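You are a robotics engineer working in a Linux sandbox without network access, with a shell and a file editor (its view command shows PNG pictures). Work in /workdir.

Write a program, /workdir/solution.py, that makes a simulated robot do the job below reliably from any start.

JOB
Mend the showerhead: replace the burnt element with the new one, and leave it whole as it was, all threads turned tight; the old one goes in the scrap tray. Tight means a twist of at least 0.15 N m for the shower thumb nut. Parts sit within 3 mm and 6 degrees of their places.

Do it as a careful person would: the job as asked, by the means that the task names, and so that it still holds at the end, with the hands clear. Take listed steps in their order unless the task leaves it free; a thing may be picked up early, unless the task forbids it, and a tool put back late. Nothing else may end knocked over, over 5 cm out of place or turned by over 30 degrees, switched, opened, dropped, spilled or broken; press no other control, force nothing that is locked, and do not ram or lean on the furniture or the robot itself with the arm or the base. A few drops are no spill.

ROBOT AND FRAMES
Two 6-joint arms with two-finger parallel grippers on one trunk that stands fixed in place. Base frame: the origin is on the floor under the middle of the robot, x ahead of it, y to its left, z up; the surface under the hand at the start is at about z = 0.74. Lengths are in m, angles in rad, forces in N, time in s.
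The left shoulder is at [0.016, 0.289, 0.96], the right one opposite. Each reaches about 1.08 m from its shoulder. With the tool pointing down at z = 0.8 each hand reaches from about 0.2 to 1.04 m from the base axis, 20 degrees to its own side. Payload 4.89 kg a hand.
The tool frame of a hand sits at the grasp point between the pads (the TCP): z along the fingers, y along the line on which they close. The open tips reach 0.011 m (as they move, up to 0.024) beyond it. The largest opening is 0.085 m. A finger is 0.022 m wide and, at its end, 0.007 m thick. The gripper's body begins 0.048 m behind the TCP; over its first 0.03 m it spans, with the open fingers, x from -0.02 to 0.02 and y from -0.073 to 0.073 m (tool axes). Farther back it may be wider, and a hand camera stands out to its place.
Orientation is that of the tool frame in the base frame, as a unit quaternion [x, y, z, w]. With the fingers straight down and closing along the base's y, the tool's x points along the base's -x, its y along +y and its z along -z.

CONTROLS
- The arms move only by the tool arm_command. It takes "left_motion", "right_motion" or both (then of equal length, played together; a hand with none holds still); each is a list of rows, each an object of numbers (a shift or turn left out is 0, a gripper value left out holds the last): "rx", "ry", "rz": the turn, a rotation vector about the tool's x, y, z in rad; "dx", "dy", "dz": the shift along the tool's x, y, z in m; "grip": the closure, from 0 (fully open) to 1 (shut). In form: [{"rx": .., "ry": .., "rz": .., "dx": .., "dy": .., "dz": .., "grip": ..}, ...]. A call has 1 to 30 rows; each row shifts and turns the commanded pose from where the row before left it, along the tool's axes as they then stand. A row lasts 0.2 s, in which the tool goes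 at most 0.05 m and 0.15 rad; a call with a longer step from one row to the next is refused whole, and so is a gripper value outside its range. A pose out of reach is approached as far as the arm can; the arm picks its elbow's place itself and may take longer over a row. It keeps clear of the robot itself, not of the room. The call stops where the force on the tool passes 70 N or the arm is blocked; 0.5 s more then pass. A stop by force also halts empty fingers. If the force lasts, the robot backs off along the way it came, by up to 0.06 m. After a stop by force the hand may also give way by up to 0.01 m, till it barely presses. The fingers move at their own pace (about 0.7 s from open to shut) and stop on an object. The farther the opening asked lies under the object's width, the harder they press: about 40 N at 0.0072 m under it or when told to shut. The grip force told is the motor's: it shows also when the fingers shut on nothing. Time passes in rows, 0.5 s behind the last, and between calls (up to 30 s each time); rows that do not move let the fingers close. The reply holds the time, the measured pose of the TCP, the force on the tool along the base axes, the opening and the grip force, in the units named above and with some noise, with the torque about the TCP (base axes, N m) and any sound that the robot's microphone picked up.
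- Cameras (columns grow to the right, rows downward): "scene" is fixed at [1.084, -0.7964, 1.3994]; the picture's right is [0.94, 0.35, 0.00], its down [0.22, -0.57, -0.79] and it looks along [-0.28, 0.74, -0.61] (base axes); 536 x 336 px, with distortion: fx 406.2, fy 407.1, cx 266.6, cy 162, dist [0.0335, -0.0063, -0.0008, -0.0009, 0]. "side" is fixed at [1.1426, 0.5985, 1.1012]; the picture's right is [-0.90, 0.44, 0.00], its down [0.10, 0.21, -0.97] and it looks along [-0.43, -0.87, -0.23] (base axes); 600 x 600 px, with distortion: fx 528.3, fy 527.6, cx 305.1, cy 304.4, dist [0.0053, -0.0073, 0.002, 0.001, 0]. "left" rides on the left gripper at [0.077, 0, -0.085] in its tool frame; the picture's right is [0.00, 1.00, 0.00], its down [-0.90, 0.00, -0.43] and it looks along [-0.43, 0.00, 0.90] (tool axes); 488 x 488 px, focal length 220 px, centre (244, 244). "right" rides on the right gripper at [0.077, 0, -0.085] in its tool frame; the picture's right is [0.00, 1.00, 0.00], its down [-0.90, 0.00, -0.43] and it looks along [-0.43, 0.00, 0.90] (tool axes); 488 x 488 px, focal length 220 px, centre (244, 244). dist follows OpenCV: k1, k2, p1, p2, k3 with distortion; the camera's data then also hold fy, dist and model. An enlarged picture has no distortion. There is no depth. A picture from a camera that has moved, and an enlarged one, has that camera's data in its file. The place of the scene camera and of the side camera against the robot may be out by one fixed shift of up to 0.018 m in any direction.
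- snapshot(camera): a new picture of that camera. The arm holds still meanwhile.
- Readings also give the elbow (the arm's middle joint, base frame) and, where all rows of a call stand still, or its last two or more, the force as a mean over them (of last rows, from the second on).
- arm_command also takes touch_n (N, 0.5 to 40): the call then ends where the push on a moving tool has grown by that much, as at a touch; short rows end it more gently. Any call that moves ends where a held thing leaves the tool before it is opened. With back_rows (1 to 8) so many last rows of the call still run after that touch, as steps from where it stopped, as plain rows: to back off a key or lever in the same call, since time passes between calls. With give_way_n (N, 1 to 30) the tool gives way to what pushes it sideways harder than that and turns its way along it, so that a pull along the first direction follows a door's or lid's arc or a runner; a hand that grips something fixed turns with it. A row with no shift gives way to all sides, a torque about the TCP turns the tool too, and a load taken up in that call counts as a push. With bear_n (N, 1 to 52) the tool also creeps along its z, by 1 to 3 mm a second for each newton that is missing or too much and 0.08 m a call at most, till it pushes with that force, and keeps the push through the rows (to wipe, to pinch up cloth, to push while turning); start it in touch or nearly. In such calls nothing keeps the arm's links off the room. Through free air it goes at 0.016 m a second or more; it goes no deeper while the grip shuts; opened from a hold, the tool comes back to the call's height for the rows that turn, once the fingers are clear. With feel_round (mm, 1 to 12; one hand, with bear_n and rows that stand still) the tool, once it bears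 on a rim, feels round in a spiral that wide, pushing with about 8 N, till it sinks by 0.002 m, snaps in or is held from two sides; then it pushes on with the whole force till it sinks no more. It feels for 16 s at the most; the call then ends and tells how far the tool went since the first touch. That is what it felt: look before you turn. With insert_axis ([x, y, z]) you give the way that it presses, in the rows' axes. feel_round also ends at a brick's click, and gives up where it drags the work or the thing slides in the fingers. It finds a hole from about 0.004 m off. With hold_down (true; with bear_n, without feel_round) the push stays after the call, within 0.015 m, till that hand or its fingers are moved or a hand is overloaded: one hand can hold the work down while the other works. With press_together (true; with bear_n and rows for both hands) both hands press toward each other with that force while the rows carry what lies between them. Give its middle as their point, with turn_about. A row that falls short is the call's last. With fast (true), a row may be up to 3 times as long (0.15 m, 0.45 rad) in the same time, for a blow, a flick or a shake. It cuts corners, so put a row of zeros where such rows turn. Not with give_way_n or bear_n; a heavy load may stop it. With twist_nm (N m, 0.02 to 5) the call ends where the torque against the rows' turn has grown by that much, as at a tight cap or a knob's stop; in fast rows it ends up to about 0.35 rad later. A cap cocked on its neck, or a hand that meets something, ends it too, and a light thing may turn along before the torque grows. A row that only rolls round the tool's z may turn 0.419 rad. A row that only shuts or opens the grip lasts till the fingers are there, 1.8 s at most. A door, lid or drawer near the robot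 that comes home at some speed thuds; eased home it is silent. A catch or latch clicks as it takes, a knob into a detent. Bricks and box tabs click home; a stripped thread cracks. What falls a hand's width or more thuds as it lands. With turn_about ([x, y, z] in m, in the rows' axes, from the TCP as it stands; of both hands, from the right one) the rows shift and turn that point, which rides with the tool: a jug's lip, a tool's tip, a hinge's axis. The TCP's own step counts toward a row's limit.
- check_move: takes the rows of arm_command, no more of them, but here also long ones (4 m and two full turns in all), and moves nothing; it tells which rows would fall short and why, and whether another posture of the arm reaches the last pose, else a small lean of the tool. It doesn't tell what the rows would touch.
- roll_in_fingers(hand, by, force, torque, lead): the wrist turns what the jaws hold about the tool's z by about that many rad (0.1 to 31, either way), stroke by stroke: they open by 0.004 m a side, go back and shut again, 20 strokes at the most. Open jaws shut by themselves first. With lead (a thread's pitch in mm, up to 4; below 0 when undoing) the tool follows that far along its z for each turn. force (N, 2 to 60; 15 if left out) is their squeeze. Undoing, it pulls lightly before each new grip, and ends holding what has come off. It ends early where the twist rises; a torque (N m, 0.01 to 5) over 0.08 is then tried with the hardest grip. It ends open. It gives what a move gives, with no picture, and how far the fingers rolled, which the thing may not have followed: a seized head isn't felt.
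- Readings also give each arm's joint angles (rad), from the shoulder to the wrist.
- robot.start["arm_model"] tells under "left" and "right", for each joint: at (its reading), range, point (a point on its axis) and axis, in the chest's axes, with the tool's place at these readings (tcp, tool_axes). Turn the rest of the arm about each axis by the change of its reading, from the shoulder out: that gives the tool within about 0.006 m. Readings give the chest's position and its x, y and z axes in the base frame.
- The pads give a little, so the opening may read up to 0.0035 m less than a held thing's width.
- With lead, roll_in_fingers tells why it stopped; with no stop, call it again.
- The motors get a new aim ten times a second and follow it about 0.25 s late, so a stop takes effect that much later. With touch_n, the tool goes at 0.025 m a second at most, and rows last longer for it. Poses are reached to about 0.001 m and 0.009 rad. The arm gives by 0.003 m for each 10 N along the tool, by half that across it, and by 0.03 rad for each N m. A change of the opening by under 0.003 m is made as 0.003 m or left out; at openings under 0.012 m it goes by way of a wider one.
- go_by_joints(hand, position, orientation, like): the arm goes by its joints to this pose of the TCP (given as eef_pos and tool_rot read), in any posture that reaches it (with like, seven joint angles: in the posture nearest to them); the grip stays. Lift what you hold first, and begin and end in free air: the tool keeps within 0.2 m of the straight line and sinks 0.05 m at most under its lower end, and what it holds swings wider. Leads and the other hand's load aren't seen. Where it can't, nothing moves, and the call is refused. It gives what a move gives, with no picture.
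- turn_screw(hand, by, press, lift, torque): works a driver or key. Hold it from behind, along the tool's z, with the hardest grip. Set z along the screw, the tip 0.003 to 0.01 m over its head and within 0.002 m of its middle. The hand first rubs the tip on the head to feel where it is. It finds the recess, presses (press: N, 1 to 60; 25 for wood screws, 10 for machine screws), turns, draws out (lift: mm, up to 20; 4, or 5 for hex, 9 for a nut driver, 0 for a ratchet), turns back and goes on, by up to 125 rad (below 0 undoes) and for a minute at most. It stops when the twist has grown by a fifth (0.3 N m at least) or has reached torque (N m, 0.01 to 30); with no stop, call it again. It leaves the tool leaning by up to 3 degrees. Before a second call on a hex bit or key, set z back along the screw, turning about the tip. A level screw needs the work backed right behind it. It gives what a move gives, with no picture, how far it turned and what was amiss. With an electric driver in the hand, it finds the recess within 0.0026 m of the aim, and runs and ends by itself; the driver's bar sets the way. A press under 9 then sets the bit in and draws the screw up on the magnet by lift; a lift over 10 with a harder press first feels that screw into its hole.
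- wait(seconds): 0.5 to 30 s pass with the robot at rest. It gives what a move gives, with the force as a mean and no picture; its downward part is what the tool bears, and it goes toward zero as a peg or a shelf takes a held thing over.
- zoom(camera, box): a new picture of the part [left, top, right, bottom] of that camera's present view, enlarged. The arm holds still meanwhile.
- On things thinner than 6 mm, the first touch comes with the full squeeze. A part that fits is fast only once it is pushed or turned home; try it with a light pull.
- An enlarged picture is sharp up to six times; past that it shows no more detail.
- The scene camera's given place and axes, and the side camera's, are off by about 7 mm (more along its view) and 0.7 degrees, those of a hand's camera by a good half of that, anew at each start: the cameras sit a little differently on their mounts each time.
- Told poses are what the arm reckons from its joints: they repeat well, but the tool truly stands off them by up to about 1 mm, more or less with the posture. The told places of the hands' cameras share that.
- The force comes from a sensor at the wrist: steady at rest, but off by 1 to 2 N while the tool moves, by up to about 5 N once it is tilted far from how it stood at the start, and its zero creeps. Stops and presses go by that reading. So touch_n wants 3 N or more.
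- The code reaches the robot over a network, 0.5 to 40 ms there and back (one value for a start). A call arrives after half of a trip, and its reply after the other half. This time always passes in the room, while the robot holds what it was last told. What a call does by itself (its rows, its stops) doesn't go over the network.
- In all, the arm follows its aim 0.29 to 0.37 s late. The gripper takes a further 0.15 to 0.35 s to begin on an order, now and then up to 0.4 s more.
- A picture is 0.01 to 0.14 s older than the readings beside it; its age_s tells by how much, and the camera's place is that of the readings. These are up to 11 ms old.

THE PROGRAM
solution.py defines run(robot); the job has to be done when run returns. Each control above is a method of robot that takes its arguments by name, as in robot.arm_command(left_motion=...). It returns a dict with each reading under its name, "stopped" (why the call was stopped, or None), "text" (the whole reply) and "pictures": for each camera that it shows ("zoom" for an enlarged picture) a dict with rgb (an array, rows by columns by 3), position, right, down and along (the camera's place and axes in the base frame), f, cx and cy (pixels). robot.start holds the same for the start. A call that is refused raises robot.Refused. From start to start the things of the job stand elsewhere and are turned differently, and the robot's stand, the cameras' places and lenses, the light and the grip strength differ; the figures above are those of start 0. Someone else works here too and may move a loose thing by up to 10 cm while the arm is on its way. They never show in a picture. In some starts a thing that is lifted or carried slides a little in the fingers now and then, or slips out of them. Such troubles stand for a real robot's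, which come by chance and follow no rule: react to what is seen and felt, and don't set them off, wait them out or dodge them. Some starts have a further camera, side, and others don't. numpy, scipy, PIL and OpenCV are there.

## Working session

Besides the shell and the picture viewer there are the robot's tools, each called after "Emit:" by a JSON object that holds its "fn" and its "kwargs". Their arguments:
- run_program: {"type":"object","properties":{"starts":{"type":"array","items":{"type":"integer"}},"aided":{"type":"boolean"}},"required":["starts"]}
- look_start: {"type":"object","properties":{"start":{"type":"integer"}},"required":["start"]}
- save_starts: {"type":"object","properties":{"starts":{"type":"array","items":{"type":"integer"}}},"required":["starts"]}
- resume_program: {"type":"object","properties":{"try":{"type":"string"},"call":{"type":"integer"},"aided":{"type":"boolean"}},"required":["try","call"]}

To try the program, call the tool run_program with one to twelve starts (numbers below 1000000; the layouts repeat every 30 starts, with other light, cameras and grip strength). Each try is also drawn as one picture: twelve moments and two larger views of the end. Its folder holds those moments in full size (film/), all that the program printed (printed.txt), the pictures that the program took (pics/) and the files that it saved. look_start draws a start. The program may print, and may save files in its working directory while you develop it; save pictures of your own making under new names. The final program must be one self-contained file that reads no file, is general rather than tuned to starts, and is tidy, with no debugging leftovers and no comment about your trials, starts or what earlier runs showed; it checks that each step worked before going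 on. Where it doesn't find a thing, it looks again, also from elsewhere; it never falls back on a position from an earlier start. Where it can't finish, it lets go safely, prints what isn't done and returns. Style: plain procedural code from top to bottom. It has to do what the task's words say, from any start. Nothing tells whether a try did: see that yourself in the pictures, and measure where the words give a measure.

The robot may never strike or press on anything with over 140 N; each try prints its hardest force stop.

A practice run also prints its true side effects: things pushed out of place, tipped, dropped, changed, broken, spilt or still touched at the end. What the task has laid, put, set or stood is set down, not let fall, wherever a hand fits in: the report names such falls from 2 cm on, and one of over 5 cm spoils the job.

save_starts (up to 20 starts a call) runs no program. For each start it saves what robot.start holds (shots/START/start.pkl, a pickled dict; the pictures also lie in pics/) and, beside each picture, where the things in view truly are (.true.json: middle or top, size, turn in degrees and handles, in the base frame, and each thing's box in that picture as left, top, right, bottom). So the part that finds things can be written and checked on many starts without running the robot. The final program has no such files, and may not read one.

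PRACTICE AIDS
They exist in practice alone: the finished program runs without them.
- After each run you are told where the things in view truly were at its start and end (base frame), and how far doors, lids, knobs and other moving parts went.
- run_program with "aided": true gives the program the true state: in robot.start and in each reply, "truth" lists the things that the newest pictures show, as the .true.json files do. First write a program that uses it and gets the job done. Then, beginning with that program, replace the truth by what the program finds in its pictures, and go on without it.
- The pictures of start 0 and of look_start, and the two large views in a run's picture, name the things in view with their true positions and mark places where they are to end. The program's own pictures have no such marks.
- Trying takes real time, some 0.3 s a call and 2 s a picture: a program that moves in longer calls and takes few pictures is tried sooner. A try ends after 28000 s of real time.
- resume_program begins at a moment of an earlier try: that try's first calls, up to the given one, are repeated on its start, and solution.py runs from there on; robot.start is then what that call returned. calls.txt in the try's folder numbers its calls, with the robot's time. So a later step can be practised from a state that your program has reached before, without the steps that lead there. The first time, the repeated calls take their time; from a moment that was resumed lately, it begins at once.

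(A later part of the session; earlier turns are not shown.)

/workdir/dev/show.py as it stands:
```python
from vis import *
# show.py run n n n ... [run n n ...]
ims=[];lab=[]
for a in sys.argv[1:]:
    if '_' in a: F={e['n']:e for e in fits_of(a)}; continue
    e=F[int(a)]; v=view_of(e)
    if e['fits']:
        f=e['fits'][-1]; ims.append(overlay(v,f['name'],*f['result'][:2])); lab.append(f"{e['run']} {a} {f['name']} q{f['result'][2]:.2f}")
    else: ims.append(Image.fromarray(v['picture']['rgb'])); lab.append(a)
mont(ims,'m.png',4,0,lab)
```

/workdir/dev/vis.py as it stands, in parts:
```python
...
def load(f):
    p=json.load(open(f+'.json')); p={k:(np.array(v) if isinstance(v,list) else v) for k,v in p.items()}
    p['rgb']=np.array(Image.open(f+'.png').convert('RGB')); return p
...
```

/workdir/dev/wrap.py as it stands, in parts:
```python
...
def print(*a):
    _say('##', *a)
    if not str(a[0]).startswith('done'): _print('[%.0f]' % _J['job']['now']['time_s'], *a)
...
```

Emit:
{"fn": "run_program", "kwargs": {"starts": [31,32,33,34,35,37,38,39], "aided": true}}

```text
start 31: the program ran to its end; ended at 202 s after 135 calls; force stops 0; side effects: none; picture: runs/019_start31/film.png
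truly, at the start (base frame, m): showerhead body middle [0.867, -0.155, 0.802], turned 110.0 degrees; new element middle [0.648, -0.348, 0.764], turned -20.0 degrees; spray rose middle [0.88, -0.19, 0.814], turned 110.0 degrees; red sealing washer middle [0.88, -0.19, 0.848], turned 110.0 degrees; shower thumb nut middle [0.88, -0.19, 0.859], turned 110.0 degrees; shower scrap top [0.695, 0.154, 0.752], turned 89.0 degrees; showerhead leaflet middle [0.503, -0.15, 0.873], turned 90.0 degrees; scrap tray middle [0.695, 0.154, 0.759], turned 89.0 degrees
truly, at the end (base frame, m): showerhead body middle [0.905, -0.217, 0.802], turned -48.0 degrees; new element middle [0.648, -0.348, 0.764], turned -20.0 degrees; heating chamber middle [0.88, -0.19, 0.798], turned -48.0 degrees; water spreader middle [0.853, -0.291, 0.752], turned 63.0 degrees; spray rose middle [0.732, -0.074, 0.78], turned -48.0 degrees; red sealing washer middle [0.733, -0.074, 0.814], turned -58.0 degrees; shower thumb nut middle [1.034, -0.108, 0.754], turned 107.0 degrees; shower scrap top [0.695, 0.154, 0.752], turned 89.0 degrees; repair board middle [0.776, -0.137, 0.744], turned 89.0 degrees; showerhead leaflet middle [0.503, -0.15, 0.873], turned 90.0 degrees
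   offset [ 2.  -0.1]
nut c67 at [153.8  81.7] z [0.736, 0.773] tilt 90
   offset [-1.8  0.4]
washer c79 at [-5.2  0.7] z [0.843, 0.87] tilt 46
   offset [-0.9 -1.5]
spreader c109 at [-0.2  0.7] z [0.818, 0.826] tilt 0
   offset [-1.6 -0.9]
spreader c122 at [-0.2 -0.3] z [0.818, 0.826] tilt 0
   offset [-2.3 -3.8]
spreader c135 at [ -27.2 -101.3] z [0.748, 0.756] tilt 0
end at 201.8 calls 135

start 32: the program ran to its end; ended at 160 s after 100 calls; force stops 0; side effects: none; picture: runs/019_start32/film.png
truly, at the start (base frame, m): showerhead body middle [0.769, -0.102, 0.802], turned 76.0 degrees; new element middle [0.745, -0.263, 0.764], turned 64.0 degrees; spray rose middle [0.76, -0.138, 0.814], turned 76.0 degrees; red sealing washer middle [0.76, -0.138, 0.848], turned 76.0 degrees; shower thumb nut middle [0.76, -0.138, 0.859], turned 76.0 degrees; shower scrap top [0.704, 0.242, 0.752], turned 90.0 degrees; showerhead leaflet middle [0.501, -0.075, 0.873], turned 91.0 degrees; scrap tray middle [0.704, 0.242, 0.759], turned 90.0 degrees; repair board middle [0.787, -0.049, 0.744], turned 90.0 degrees
truly, at the end (base frame, m): showerhead body middle [0.768, -0.103, 0.802], turned 77.0 degrees; new element middle [0.745, -0.263, 0.764], turned 64.0 degrees; spray rose middle [0.762, -0.147, 0.834], turned 72.0 degrees; red sealing washer middle [0.796, -0.254, 0.75], turned -39.0 degrees; shower thumb nut middle [0.613, -0.274, 0.754], turned 3.0 degrees; shower scrap top [0.704, 0.242, 0.752], turned 90.0 degrees; repair board middle [0.787, -0.049, 0.744], turned 90.0 degrees; showerhead leaflet middle [0.501, -0.075, 0.873], turned 91.0 degrees
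   offset [-1.2 -2. ]
nut c61 at [ 0.1 -0.9] z [0.856, 0.872] tilt 0
   offset [-2.2 -3.9]
nut c73 at [-15.9 -26.9] z [0.828, 0.865] tilt 90
   offset [-1.5 -1.2]
washer c85 at [-0.9 -4.9] z [0.846, 0.866] tilt 46
   offset [ 2.3 -0.5]
rose c100 at [ 3.1 -9.9] z [0.766, 0.902] tilt 37
end at 160.3 calls 100

start 33: the program crashed; ended at 148 s after 94 calls; force stops 0; side effects: shower nut is still touched; picture: runs/019_start33/film.png
truly, at the start (base frame, m): showerhead body middle [0.863, -0.16, 0.802], turned 95.0 degrees; new element middle [0.754, -0.134, 0.764], turned -29.0 degrees; spray rose middle [0.866, -0.197, 0.814], turned 95.0 degrees; shower thumb nut middle [0.866, -0.197, 0.859], turned 95.0 degrees; shower scrap top [0.693, 0.204, 0.752], turned 90.0 degrees; scrap tray middle [0.693, 0.204, 0.759], turned 90.0 degrees; showerhead leaflet middle [0.501, -0.085, 0.873], turned 89.0 degrees
truly, at the end (base frame, m): showerhead body middle [0.86, -0.161, 0.804], turned 95.0 degrees; new element middle [0.754, -0.134, 0.764], turned -29.0 degrees; spray rose middle [0.863, -0.198, 0.816], turned 95.0 degrees; red sealing washer middle [0.865, -0.197, 0.85], turned 91.0 degrees; shower thumb nut middle [0.865, -0.197, 0.865], turned -141.0 degrees; shower scrap top [0.693, 0.204, 0.752], turned 90.0 degrees; repair board middle [0.776, -0.087, 0.744], turned 90.0 degrees; showerhead leaflet middle [0.501, -0.085, 0.873], turned 89.0 degrees
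   offset [-0.8 -0.3]
nut c61 at [-0.1  0. ] z [0.855, 0.871] tilt 0
   offset [-1.   3.8]
nut c73 at [-1.1  0. ] z [0.855, 0.871] tilt 0
   offset [-4.7  1.8]
nut c85 at [-6.1 -1. ] z [0.855, 0.871] tilt 0
end at 147.9 calls 94
Traceback (most recent call last):
  File "solution.py", line 1147, in run
    _run(robot)
    ~~~~^^^^^^^
  File "solution.py", line 1166, in _run
    else: grasp(job, 'right', name, seat_of(job, name), np.eye(3), None)
          ~~~~~^^^^^^^^^^^^^^^^^^^^^^^^^^^^^^^^^^^^^^^^^^^^^^^^^^^^^^^^^
  File "solution.py", line 751, in grasp
    check_hold(job, hand)
    ~~~~~~~~~~^^^^^^^^^^^
  File "solution.py", line 446, in check_hold
    raise Trouble(f"the {held['name']} is not between the fingers")
<run_path>.Trouble: the washer is not between the fingers

start 34: the program ran to its end; ended at 182 s after 123 calls; force stops 0; side effects: none; picture: runs/019_start34/film.png
truly, at the start (base frame, m): showerhead body middle [0.73, -0.119, 0.802], turned 127.0 degrees; new element middle [0.737, -0.31, 0.764], turned -59.0 degrees; spray rose middle [0.753, -0.149, 0.814], turned 127.0 degrees; red sealing washer middle [0.753, -0.149, 0.848], turned 127.0 degrees; shower thumb nut middle [0.753, -0.149, 0.859], turned 127.0 degrees; shower scrap top [0.701, 0.144, 0.752], turned 89.0 degrees; scrap tray middle [0.701, 0.144, 0.759], turned 89.0 degrees; showerhead leaflet middle [0.503, -0.15, 0.873], turned 90.0 degrees
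truly, at the end (base frame, m): showerhead body middle [0.73, -0.12, 0.802], turned 128.0 degrees; new element middle [0.737, -0.31, 0.764], turned -59.0 degrees; heating chamber middle [0.753, -0.15, 0.798], turned 129.0 degrees; spray rose middle [0.749, -0.142, 0.834], turned 127.0 degrees; red sealing washer middle [0.767, -0.05, 0.75], turned 160.0 degrees; shower thumb nut middle [0.687, -0.03, 0.763], turned 127.0 degrees; shower scrap top [0.702, 0.144, 0.752], turned 89.0 degrees; repair board middle [0.78, -0.148, 0.744], turned 89.0 degrees; showerhead leaflet middle [0.503, -0.15, 0.873], turned 90.0 degrees; scrap tray middle [0.702, 0.144, 0.759], turned 89.0 degrees
   offset [1.2 1.3]
nut c60 at [ 0.7 -0.9] z [0.856, 0.872] tilt 0
   offset [-3.9  4.7]
nut c72 at [-38.3  80.1] z [0.753, 0.797] tilt 63
   offset [0.4 1.2]
washer c84 at [-0.3 -0.9] z [0.846, 0.851] tilt 0
   offset [-3.6 -0.8]
washer c96 at [-3.3 -0.9] z [0.843, 0.869] tilt 49
   offset [0.5 0.9]
rose c111 at [0.7 0.1] z [0.782, 0.846] tilt 0
   offset [-4.6  7.4]
rose c123 at [-3.3  6.1] z [0.77, 0.899] tilt 37
end at 181.7 calls 123

start 35: the program ran to its end; ended at 164 s after 103 calls; force stops 0; side effects: none; picture: runs/019_start35/film.png
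truly, at the start (base frame, m): showerhead body middle [0.768, -0.227, 0.802], turned 117.0 degrees; new element middle [0.713, -0.388, 0.764], turned -58.0 degrees; spray rose middle [0.785, -0.26, 0.814], turned 117.0 degrees; red sealing washer middle [0.785, -0.26, 0.848], turned 117.0 degrees; shower thumb nut middle [0.785, -0.26, 0.859], turned 117.0 degrees; shower scrap top [0.737, 0.055, 0.752], turned 91.0 degrees; scrap tray middle [0.737, 0.055, 0.759], turned 91.0 degrees; showerhead leaflet middle [0.547, -0.217, 0.873], turned 91.0 degrees; repair board middle [0.824, -0.235, 0.744], turned 91.0 degrees
truly, at the end (base frame, m): showerhead body middle [0.766, -0.229, 0.802], turned 123.0 degrees; new element middle [0.713, -0.388, 0.764], turned -58.0 degrees; heating chamber middle [0.786, -0.26, 0.798], turned 123.0 degrees; water spreader middle [0.767, -0.154, 0.761], turned -106.0 degrees; spray rose middle [0.832, -0.448, 0.78], turned 123.0 degrees; red sealing washer middle [0.865, -0.443, 0.8], turned 78.0 degrees; shower thumb nut middle [0.729, -0.358, 0.762], turned 99.0 degrees; shower scrap top [0.737, 0.055, 0.752], turned 91.0 degrees; repair board middle [0.824, -0.235, 0.744], turned 91.0 degrees; showerhead leaflet middle [0.547, -0.217, 0.873], turned 91.0 degrees; scrap tray middle [0.737, 0.055, 0.759], turned 91.0 degrees
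   offset [-3.6 -1.5]
nut c61 at [-56.9 -97.9] z [0.744, 0.781] tilt 90
   offset [ 6.1 -0.6]
washer c73 at [32.1  4.1] z [0.832, 0.837] tilt 180
   offset [-0.1  3.9]
spreader c103 at [-18.9 106.1] z [0.744, 0.777] tilt 158
end at 164.4 calls 103

start 37: the program ran to its end; ended at 180 s after 116 calls; force stops 0; side effects: none; picture: runs/019_start37/film.png
truly, at the start (base frame, m): showerhead body middle [0.803, -0.143, 0.802], turned 107.0 degrees; new element middle [0.864, -0.402, 0.764], turned -154.0 degrees; spray rose middle [0.814, -0.178, 0.814], turned 107.0 degrees; red sealing washer middle [0.814, -0.178, 0.848], turned 107.0 degrees; shower thumb nut middle [0.814, -0.178, 0.859], turned 107.0 degrees; shower scrap top [0.739, 0.099, 0.752], turned 91.0 degrees; showerhead leaflet middle [0.553, -0.2, 0.873], turned 90.0 degrees; scrap tray middle [0.739, 0.099, 0.759], turned 91.0 degrees; repair board middle [0.828, -0.19, 0.744], turned 91.0 degrees
truly, at the end (base frame, m): showerhead body middle [0.793, -0.148, 0.802], turned 124.0 degrees; new element middle [0.864, -0.402, 0.764], turned -154.0 degrees; heating chamber middle [0.814, -0.178, 0.798], turned 124.0 degrees; water spreader middle [0.823, -0.129, 0.792], turned -124.0 degrees; spray rose middle [0.772, -0.486, 0.78], turned 124.0 degrees; red sealing washer middle [0.773, -0.486, 0.814], turned 118.0 degrees; shower thumb nut middle [0.662, -0.16, 0.753], turned -152.0 degrees; shower scrap top [0.739, 0.099, 0.752], turned 91.0 degrees; repair board middle [0.828, -0.19, 0.744], turned 91.0 degrees; showerhead leaflet middle [0.553, -0.2, 0.873], turned 90.0 degrees; scrap tray middle [0.739, 0.099, 0.759], turned 91.0 degrees
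   offset [-2.2  2.5]
nut c61 at [-151.7   18.4] z [0.737, 0.769] tilt 26
   offset [-2.4  2.3]
washer c73 at [-3.7  3.4] z [0.843, 0.869] tilt 49
   offset [-1.1 -0.3]
spreader c103 at [0.3 0.4] z [0.818, 0.826] tilt 0
   offset [-0.7  5.7]
spreader c116 at [ 9.3 49.4] z [0.775, 0.809] tilt 155
end at 179.6 calls 116

start 38: the program ran to its end; ended at 180 s after 118 calls; force stops 0; side effects: none; picture: runs/019_start38/film.png
truly, at the start (base frame, m): showerhead body middle [0.852, -0.162, 0.802], turned 66.0 degrees; new element middle [0.719, -0.24, 0.764], turned 81.0 degrees; spray rose middle [0.837, -0.196, 0.814], turned 66.0 degrees; red sealing washer middle [0.837, -0.196, 0.848], turned 66.0 degrees; shower thumb nut middle [0.837, -0.196, 0.859], turned 66.0 degrees; shower scrap top [0.696, 0.038, 0.752], turned 90.0 degrees; showerhead leaflet middle [0.503, -0.25, 0.873], turned 90.0 degrees; scrap tray middle [0.696, 0.038, 0.759], turned 90.0 degrees; repair board middle [0.781, -0.252, 0.744], turned 90.0 degrees; red t-shirt middle [0.824, 0.308, 0.772], its own corners (two of the hem, then the upper outer ends) [[0.842, 0.316, 0.761], [0.821, 0.322, 0.741], [0.805, 0.247, 0.741], [0.8, 0.412, 0.747]], the middle of its top edge [0.761, 0.311, 0.741], 19% lying open
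truly, at the end (base frame, m): showerhead body middle [0.846, -0.161, 0.802], turned 76.0 degrees; new element middle [0.719, -0.24, 0.764], turned 81.0 degrees; heating chamber middle [0.837, -0.196, 0.798], turned 76.0 degrees; water spreader middle [0.766, -0.25, 0.752], turned 176.0 degrees; spray rose middle [0.811, -0.382, 0.78], turned 76.0 degrees; red sealing washer middle [0.811, -0.352, 0.8], turned -67.0 degrees; shower thumb nut middle [0.612, -0.216, 0.758], turned 45.0 degrees; burnt element middle [0.837, -0.196, 0.794], turned 76.0 degrees; shower scrap top [0.696, 0.038, 0.752], turned 90.0 degrees; repair board middle [0.781, -0.252, 0.744], turned 90.0 degrees; showerhead leaflet middle [0.503, -0.25, 0.873], turned 90.0 degrees; scrap tray middle [0.696, 0.038, 0.759], turned 90.0 degrees
   offset [-2.7 -0.4]
nut c63 at [-225.   -20.4] z [0.735, 0.78] tilt 72
   offset [0.2 3.9]
washer c75 at [4.  4.6] z [0.843, 0.868] tilt 48
   offset [-0.4 -1. ]
spreader c105 at [-0.  -0.4] z [0.818, 0.826] tilt 0
   offset [-1.  -1.8]
spreader c118 at [-71.  -54.4] z [0.748, 0.756] tilt 180
end at 180.2 calls 118

start 39: the program ran to its end; ended at 193 s after 127 calls; force stops 0; side effects: none; picture: runs/019_start39/film.png
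truly, at the start (base frame, m): showerhead body middle [0.746, -0.085, 0.802], turned 121.0 degrees; new element middle [0.705, -0.31, 0.764], turned -128.0 degrees; spray rose middle [0.765, -0.117, 0.814], turned 121.0 degrees; red sealing washer middle [0.765, -0.117, 0.848], turned 121.0 degrees; shower thumb nut middle [0.765, -0.117, 0.859], turned 121.0 degrees; shower scrap top [0.694, 0.157, 0.752], turned 91.0 degrees; scrap tray middle [0.694, 0.157, 0.759], turned 91.0 degrees; showerhead leaflet middle [0.5, -0.175, 0.873], turned 89.0 degrees; repair board middle [0.786, -0.131, 0.744], turned 91.0 degrees
truly, at the end (base frame, m): showerhead body middle [0.746, -0.086, 0.802], turned 121.0 degrees; new element middle [0.705, -0.31, 0.764], turned -128.0 degrees; heating chamber middle [0.765, -0.117, 0.798], turned 121.0 degrees; water spreader middle [0.872, -0.112, 0.76], turned 101.0 degrees; spray rose middle [0.823, -0.297, 0.78], turned 115.0 degrees; red sealing washer middle [0.823, -0.298, 0.814], turned 105.0 degrees; shower thumb nut middle [0.851, -0.09, 0.756], turned -69.0 degrees; shower scrap top [0.694, 0.157, 0.752], turned 91.0 degrees; repair board middle [0.786, -0.131, 0.744], turned 91.0 degrees; showerhead leaflet middle [0.5, -0.175, 0.873], turned 89.0 degrees; scrap tray middle [0.694, 0.157, 0.759], turned 91.0 degrees
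   offset [1.  1.3]
nut c61 at [-0.1 -0.3] z [0.856, 0.872] tilt 0
   offset [2.1 0.8]
nut c73 at [-0.1 -0.3] z [0.856, 0.872] tilt 0
   offset [ 9. -0.]
nut c85 at [85.9 26.7] z [0.748, 0.764] tilt 0
   offset [-0.1  2.5]
washer c97 at [-1.1  2.7] z [0.846, 0.866] tilt 46
   offset [ 1.5 -0.3]
spreader c127 at [106.9   4.7] z [0.745, 0.775] tilt 158
end at 193.2 calls 127
```

```bash
cd /workdir
for s in 31 37; do sed -n '/c31 /,/c68 /p' runs/019_start$s/log.txt | cut -c1-150 | tail -n +6 | head -38; python3 - <<E
import pickle
F=pickle.load(open('runs/019_start$s/fits.pkl','rb')); last=None
for e in F:
    b=e['truth'].get('showerhead body')
    if b and (b['centre'],b['yaw'])!=last: print(e['n'],b['centre'],b['yaw']); last=(b['centre'],b['yaw'])
E
done
```

```text
  46.3 c36 arm 11 r [ 880.2 -190.1  876.4] [-119.2    0.1] F [-1.3 -0.8  7.7] Mz -0.03 gap 0.0296 f 38.3
  47.3 c37 arm 2 r [ 880.2 -190.1  876.4] [-119.1    0.1] F [-0.3 -0.2  2.9] Mz -0.01 gap 0.0296 f 39.1
  49.0 c38 arm 1 r [ 879.8 -190.   876.7] [-119.1    0.1] F [-0.6  0.4 -1.4] Mz 0.02 gap 0.0296 f 38.4
  52.4 c39 arm 13 r [ 881.1 -190.   877.7] [167.1  -0.2] F [ 0.2  1.1 -3. ] Mz -0.01 gap 0.03 f 38.4
  57.2 c40 arm 16 r [ 880.6 -189.6  878.1] [-153.8   -0.1] F [-0.2  0.4  0.4] Mz -0.01 gap 0.0387 f 0.0
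  58.6 c41 arm 2 r [ 881.  -190.5  877.3] [-153.8   -0.1] F [ 1.2 -1.6  1.2] Mz 0.01 gap 0.03 f 38.8
  62.8 c42 arm 14 r [ 880.3 -189.7  878. ] [167.4   0.1] F [0.  0.2 0. ] Mz -0.01 gap 0.03 f 38.8
  67.0 c43 arm 16 r [ 880.1 -189.8  879.2] [-153.8   -0.1] F [ 0.4  0.5 -0.2] Mz 0.0 gap 0.0387 f 0.0
  69.3 c44 arm 2 r [ 880.1 -189.4  878.7] [-153.8   -0.1] F [-0.7  0.5  1.8] Mz 0.0 gap 0.03 f 38.9
  72.7 c45 arm 14 r [ 880.5 -190.   879.6] [167.4   0.1] F [ 2.3 -0.4  2.5] Mz -0.03 gap 0.03 f 38.6
  76.9 c46 arm 16 r [ 880.2 -189.8  879.5] [-153.8   -0. ] F [-0.3  0.4  0.3] Mz -0.01 gap 0.0387 f 0.0
  78.2 c47 arm 2 r [ 880.2 -189.4  878.6] [-153.8   -0. ] F [-0.7  1.3  0.6] Mz -0.01 gap 0.0296 f 38.4
  81.7 c48 arm 14 r [ 880.5 -190.   879.6] [167.1  -0.1] F [-0.3  0.3 -2.3] Mz -0.03 gap 0.0296 f 39.0
  85.8 c49 arm 16 r [ 880.4 -189.8  880.4] [-153.9   -0.2] F [-0.2 -0.2  0.1] Mz -0.02 gap 0.0396 f 0.0
  87.2 c50 arm 2 r [ 880.  -189.8  879.5] [-153.8    0.1] F [-1.2  0.4  1.1] Mz -0.03 gap 0.0289 f 39.1
  90.7 c51 arm 14 r [ 880.1 -189.9  880.4] [167.4  -0.1] F [ 0.1  0.2 -0.1] Mz -0.05 gap 0.0289 f 38.7
  94.8 c52 arm 16 r [ 880.3 -189.8  880.6] [-153.8   -0.1] F [0.1 0.1 0. ] Mz -0.01 gap 0.0387 f 0.1
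  96.6 c53 arm 2 r [ 880.3 -189.8  880.6] [-153.6    0.2] F [0.1 0.3 0. ] Mz -0.01 gap 0.0296 f 38.8
 100.0 c54 arm 14 r [ 880.3 -189.9  881.7] [167.3   0. ] F [ 0.4  0.4 -0.3] Mz -0.04 gap 0.0296 f 39.0
 101.0 c55 arm 2 r [ 880.1 -189.9  883.7] [167.1  -0.2] F [-0.1 -0.1 -4.9] Mz -0.02 gap 0.0296 f 38.6
 102.0 c56 arm 2 r [ 880.3 -189.8  881.8] [167.1  -0.1] F [-0.7  0.6 -2.1] Mz -0.02 gap 0.0296 f 38.9
 106.2 c57 arm 16 r [ 880.5 -190.   882.2] [-153.8   -0.2] F [-0.4 -0.3  0.2] Mz -0.02 gap 0.0387 f 0.1
 107.6 c58 arm 2 r [ 880.4 -189.7  881.4] [-153.5   -0.1] F [-0.8  1.4  0.6] Mz 0.0 gap 0.0296 f 38.8
 111.0 c59 arm 14 r [ 880.2 -190.   882. ] [167.1  -0.1] F [0.4 0.2 0.5] Mz -0.02 gap 0.0296 f 38.9
 112.0 c60 arm 2 r [ 880.2 -190.1  886. ] [167.   -0.1] F [ 0.   0.4 -0.2] Mz -0.02 gap 0.0296 f 39.1
 113.4 c61 arm 4 r [ 880.3 -190.3  930.8] [167.   -0.1] F [ 0.4  0.2 -0.2] Mz -0.01 gap 0.0296 f 39.0
 114.2 c62 arm 1 r [ 882.5 -190.   930.8] [167.   -0.1] F [-0.6  0.2 -0.4] Mz -0.01 gap 0.0296 f 38.5
 115.6 c63 arm 1 r [ 882.6 -190.1  930.7] [167.   -0.1] F [-0.7  0.4  0. ] Mz -0.02 gap 0.0484 f 0.0
 122.2 c64 arm 30 r [ 880.9 -259.9  946. ] [-66.5  -0.2] F [-0.1 -0.1  0.1] Mz -0.01 gap 0.0484 f 0.0
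 123.4 c65 arm 3 r [ 880.9 -267.4  947.8] [-90.1  -0.2] F [0.1 0.1 0.3] Mz -0.01 gap 0.0484 f 0.0
 124.2 c66 go_ 0 r [ 880.5 -266.9  947.6] [-89.8  -0.2] F [0.1 0.2 0.3] Mz -0.02 gap 0.0484 f 0.1
 125.4 c68 arm 1 r [ 880.5 -266.9  947.6] [-89.8  -0.2] F [0.3 0.3 0.3] Mz -0.02 gap 0.0412 f 0.2
4 [0.867, -0.155, 0.802] 110.0
67 [0.905, -0.217, 0.802] -48.0
  46.4 c36 arm 2 r [ 814.2 -178.7  875.2] [-118.2    0.2] F [ 0.2 -0.6  2.6] Mz 0.01 gap 0.0292 f 43.0
  47.2 c37 arm 1 r [ 814.1 -178.7  875.3] [-118.2    0.2] F [ 0.5 -0.4  0.3] Mz 0.02 gap 0.0292 f 42.9
  51.3 c38 arm 13 r [ 813.9 -178.6  876.6] [168.5  -0. ] F [ 0.7 -0.1 -0.5] Mz -0.01 gap 0.0292 f 43.1
  56.3 c39 arm 16 r [ 813.5 -178.5  876.9] [-152.5   -0.1] F [-0.1  0.3  0.2] Mz 0.0 gap 0.0391 f 0.0
  57.9 c40 arm 2 r [ 814.  -179.2  876.1] [-152.5   -0.1] F [ 0.6 -1.9  0.8] Mz -0.02 gap 0.0297 f 43.2
  62.1 c41 arm 14 r [ 813.9 -178.3  876.9] [168.5  -0.1] F [0.3 0.9 0.1] Mz 0.01 gap 0.0297 f 42.7
  67.3 c42 arm 16 r [ 813.8 -178.4  877.3] [-152.5    0.1] F [0.1 0.  0. ] Mz 0.0 gap 0.0389 f 0.1
  68.7 c43 arm 2 r [ 813.5 -178.   877.4] [-152.5    0. ] F [-1.   1.8  0.3] Mz 0.0 gap 0.0299 f 42.2
  72.2 c44 arm 14 r [ 814.4 -178.5  878.3] [168.5  -0.1] F [ 1.8  0.3 -0.1] Mz -0.01 gap 0.0299 f 42.3
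  76.5 c45 arm 16 r [ 814.2 -178.3  878.8] [-152.8   -0.2] F [-0.2  0.4  0.2] Mz 0.01 gap 0.0389 f 0.1
  77.9 c46 arm 2 r [ 814.1 -178.2  877.9] [-152.1   -0.2] F [-0.1  0.5  0.7] Mz -0.01 gap 0.0297 f 42.9
  82.1 c47 arm 14 r [ 814.1 -178.3  878.8] [168.4  -0. ] F [-0.1  0.   0.1] Mz -0.01 gap 0.0297 f 42.8
  87.0 c48 arm 16 r [ 813.3 -178.2  879.5] [-152.2   -0.1] F [-0.1 -0.1  0.4] Mz -0.01 gap 0.0389 f 0.1
  88.4 c49 arm 2 r [ 813.5 -178.2  878.3] [-152.3   -0.1] F [ 0.4 -0.4  0.1] Mz -0.03 gap 0.0292 f 42.5
  92.6 c50 arm 14 r [ 813.8 -178.2  879.5] [168.2  -0.1] F [ 0.1  0.  -2.1] Mz -0.01 gap 0.0292 f 42.9
  97.5 c51 arm 16 r [ 813.5 -178.3  879.9] [-152.5   -0.1] F [-0.1  0.1 -0.2] Mz -0.03 gap 0.0391 f 0.1
  98.9 c52 arm 2 r [ 813.3 -178.5  880.1] [-152.5   -0.1] F [0.  0.1 0.3] Mz -0.05 gap 0.0297 f 43.5
 102.3 c53 arm 14 r [ 813.6 -178.   881. ] [168.7  -0. ] F [-0.4  0.3  0.2] Mz -0.03 gap 0.0297 f 42.1
 103.3 c54 arm 2 r [ 813.8 -178.2  885.1] [168.6  -0. ] F [-0.1  0.3 -0.5] Mz -0.01 gap 0.0297 f 43.1
 104.7 c55 arm 4 r [ 813.7 -178.1  929.7] [168.6  -0. ] F [ 0.   0.2 -0.3] Mz -0.04 gap 0.0297 f 42.6
 105.5 c56 arm 1 r [ 811.6 -175.8  930.2] [168.6  -0. ] F [-0.2 -0.1 -0.1] Mz -0.03 gap 0.0297 f 42.7
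 106.8 c57 arm 1 r [ 811.6 -175.7  930.3] [168.6  -0. ] F [0.  0.  0.1] Mz -0.02 gap 0.0481 f 0.0
 113.4 c58 arm 30 r [ 814.1 -248.4  944.6] [-66.3  -0.2] F [-0.2  0.2  0. ] Mz -0.03 gap 0.0481 f 0.0
 114.6 c59 arm 3 r [ 813.6 -255.3  946.9] [-90.   -0.2] F [0.  0.6 0.1] Mz 0.0 gap 0.0481 f 0.1
 115.4 c60 go_ 0 r [ 813.6 -255.3  946.8] [-89.9  -0.2] F [0.2 0.6 0. ] Mz 0.0 gap 0.0481 f 0.0
 116.7 c62 arm 1 r [ 813.7 -255.3  946.8] [-89.9  -0.2] F [ 0.1  0.6 -0.2] Mz 0.0 gap 0.0412 f 0.0
 117.9 c63 arm 3 r [ 813.4 -178.3  901.8] [-89.9  -0.2] F [0.1 0.2 0.5] Mz 0.01 gap 0.0412 f 0.2
 118.7 c64 go_ 0 r [ 813.4 -178.1  901.7] [-89.9  -0.2] F [-0.3 -0.2  0.1] Mz 0.0 gap 0.0412 f 0.0
 119.6 c65 arm 1 r [ 813.2 -178.4  875.2] [-89.9  -0.2] F [ 0.2  0.1 -0.3] Mz -0.01 gap 0.0412 f 0.1
 120.7 c66 arm 2 touch_n r [ 813.7 -178.2  870.5] [-89.9  -0.2] F [0.2 0.  0.1] Mz -0.01 gap 0.0412 f 0.0
 121.9 c67 arm 1 r [ 813.6 -178.2  870.4] [-89.9  -0.2] F [-0.1  0.3 -0.1] Mz -0.01 gap 0.0223 f 42.9
 123.3 c68 arm 4 r [ 813.7 -178.5  914.9] [-89.9  -0.2] F [ 0.2  0.2 -0.3] Mz -0.02 gap 0.0223 f 43.1
4 [0.803, -0.143, 0.802] 107.0
61 [0.793, -0.148, 0.802] 124.0
```

```bash
cd /workdir && python3 dev/show.py 019_start32 73 85 100 019_start34 72 123 019_start35 61 73 103 019_start37 116 019_start38 118 019_start39 85 127
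```

```text
(no output)
```

View /workdir/m.png

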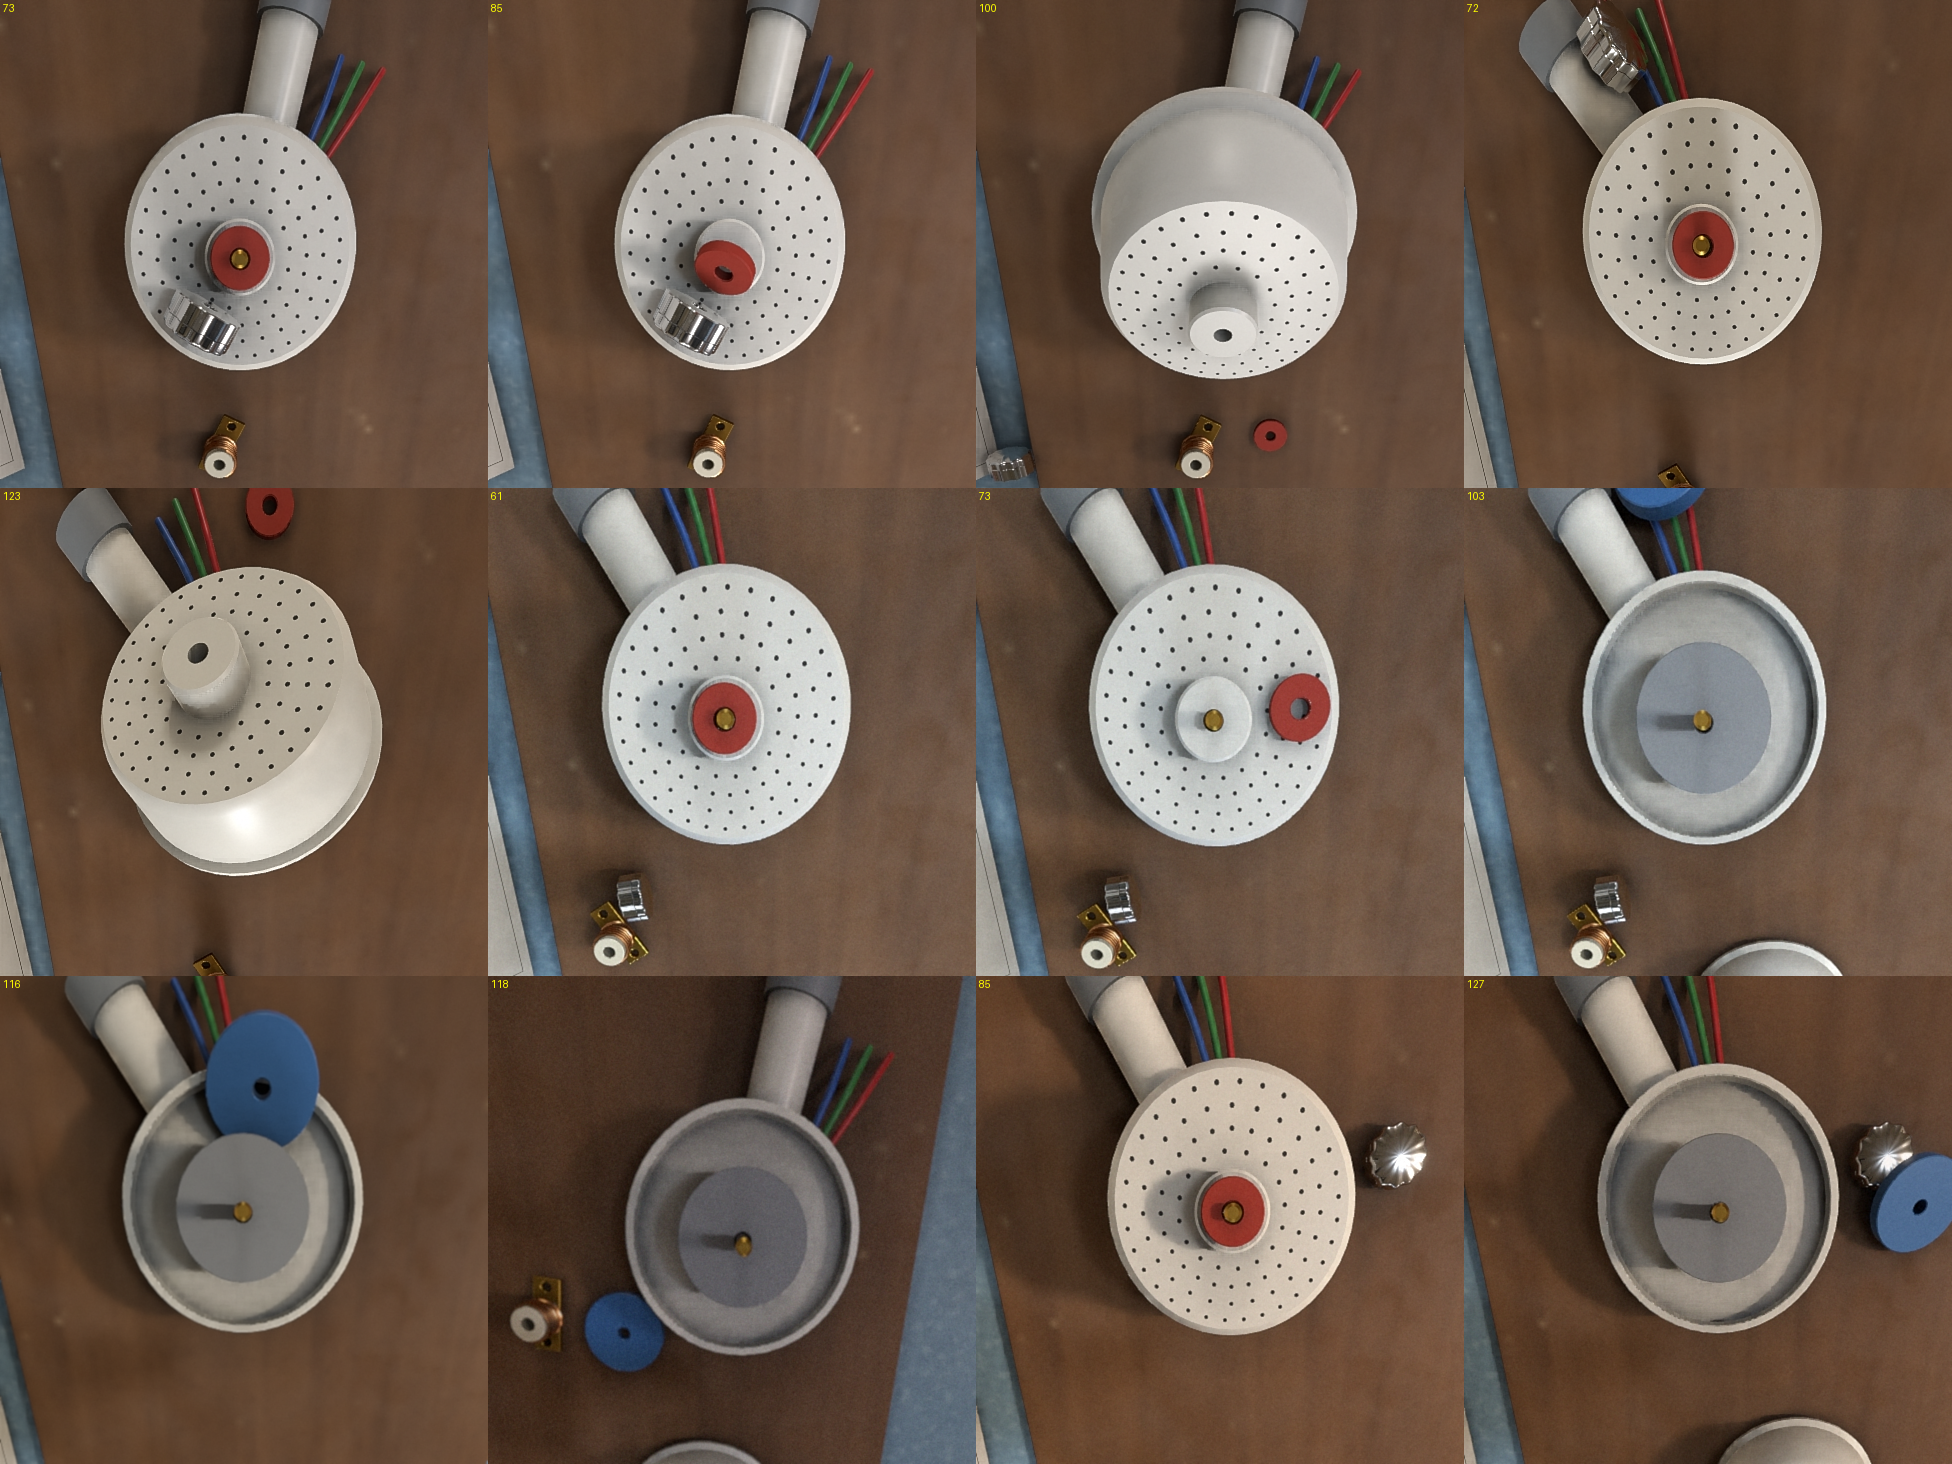

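```bash
cd /workdir; ls; wc -l src/*.py
```

```text
__pycache__
dev
m.png
m2.png
mont.py
pics
runs
shots
solution.py
src
start0
  119 src/a_head.py
  206 src/b_see.py
   53 src/c_top.py
  150 src/d_move.py
  181 src/e_find.py
  193 src/f_hand.py
  196 src/g_steps.py
 1098 total
```

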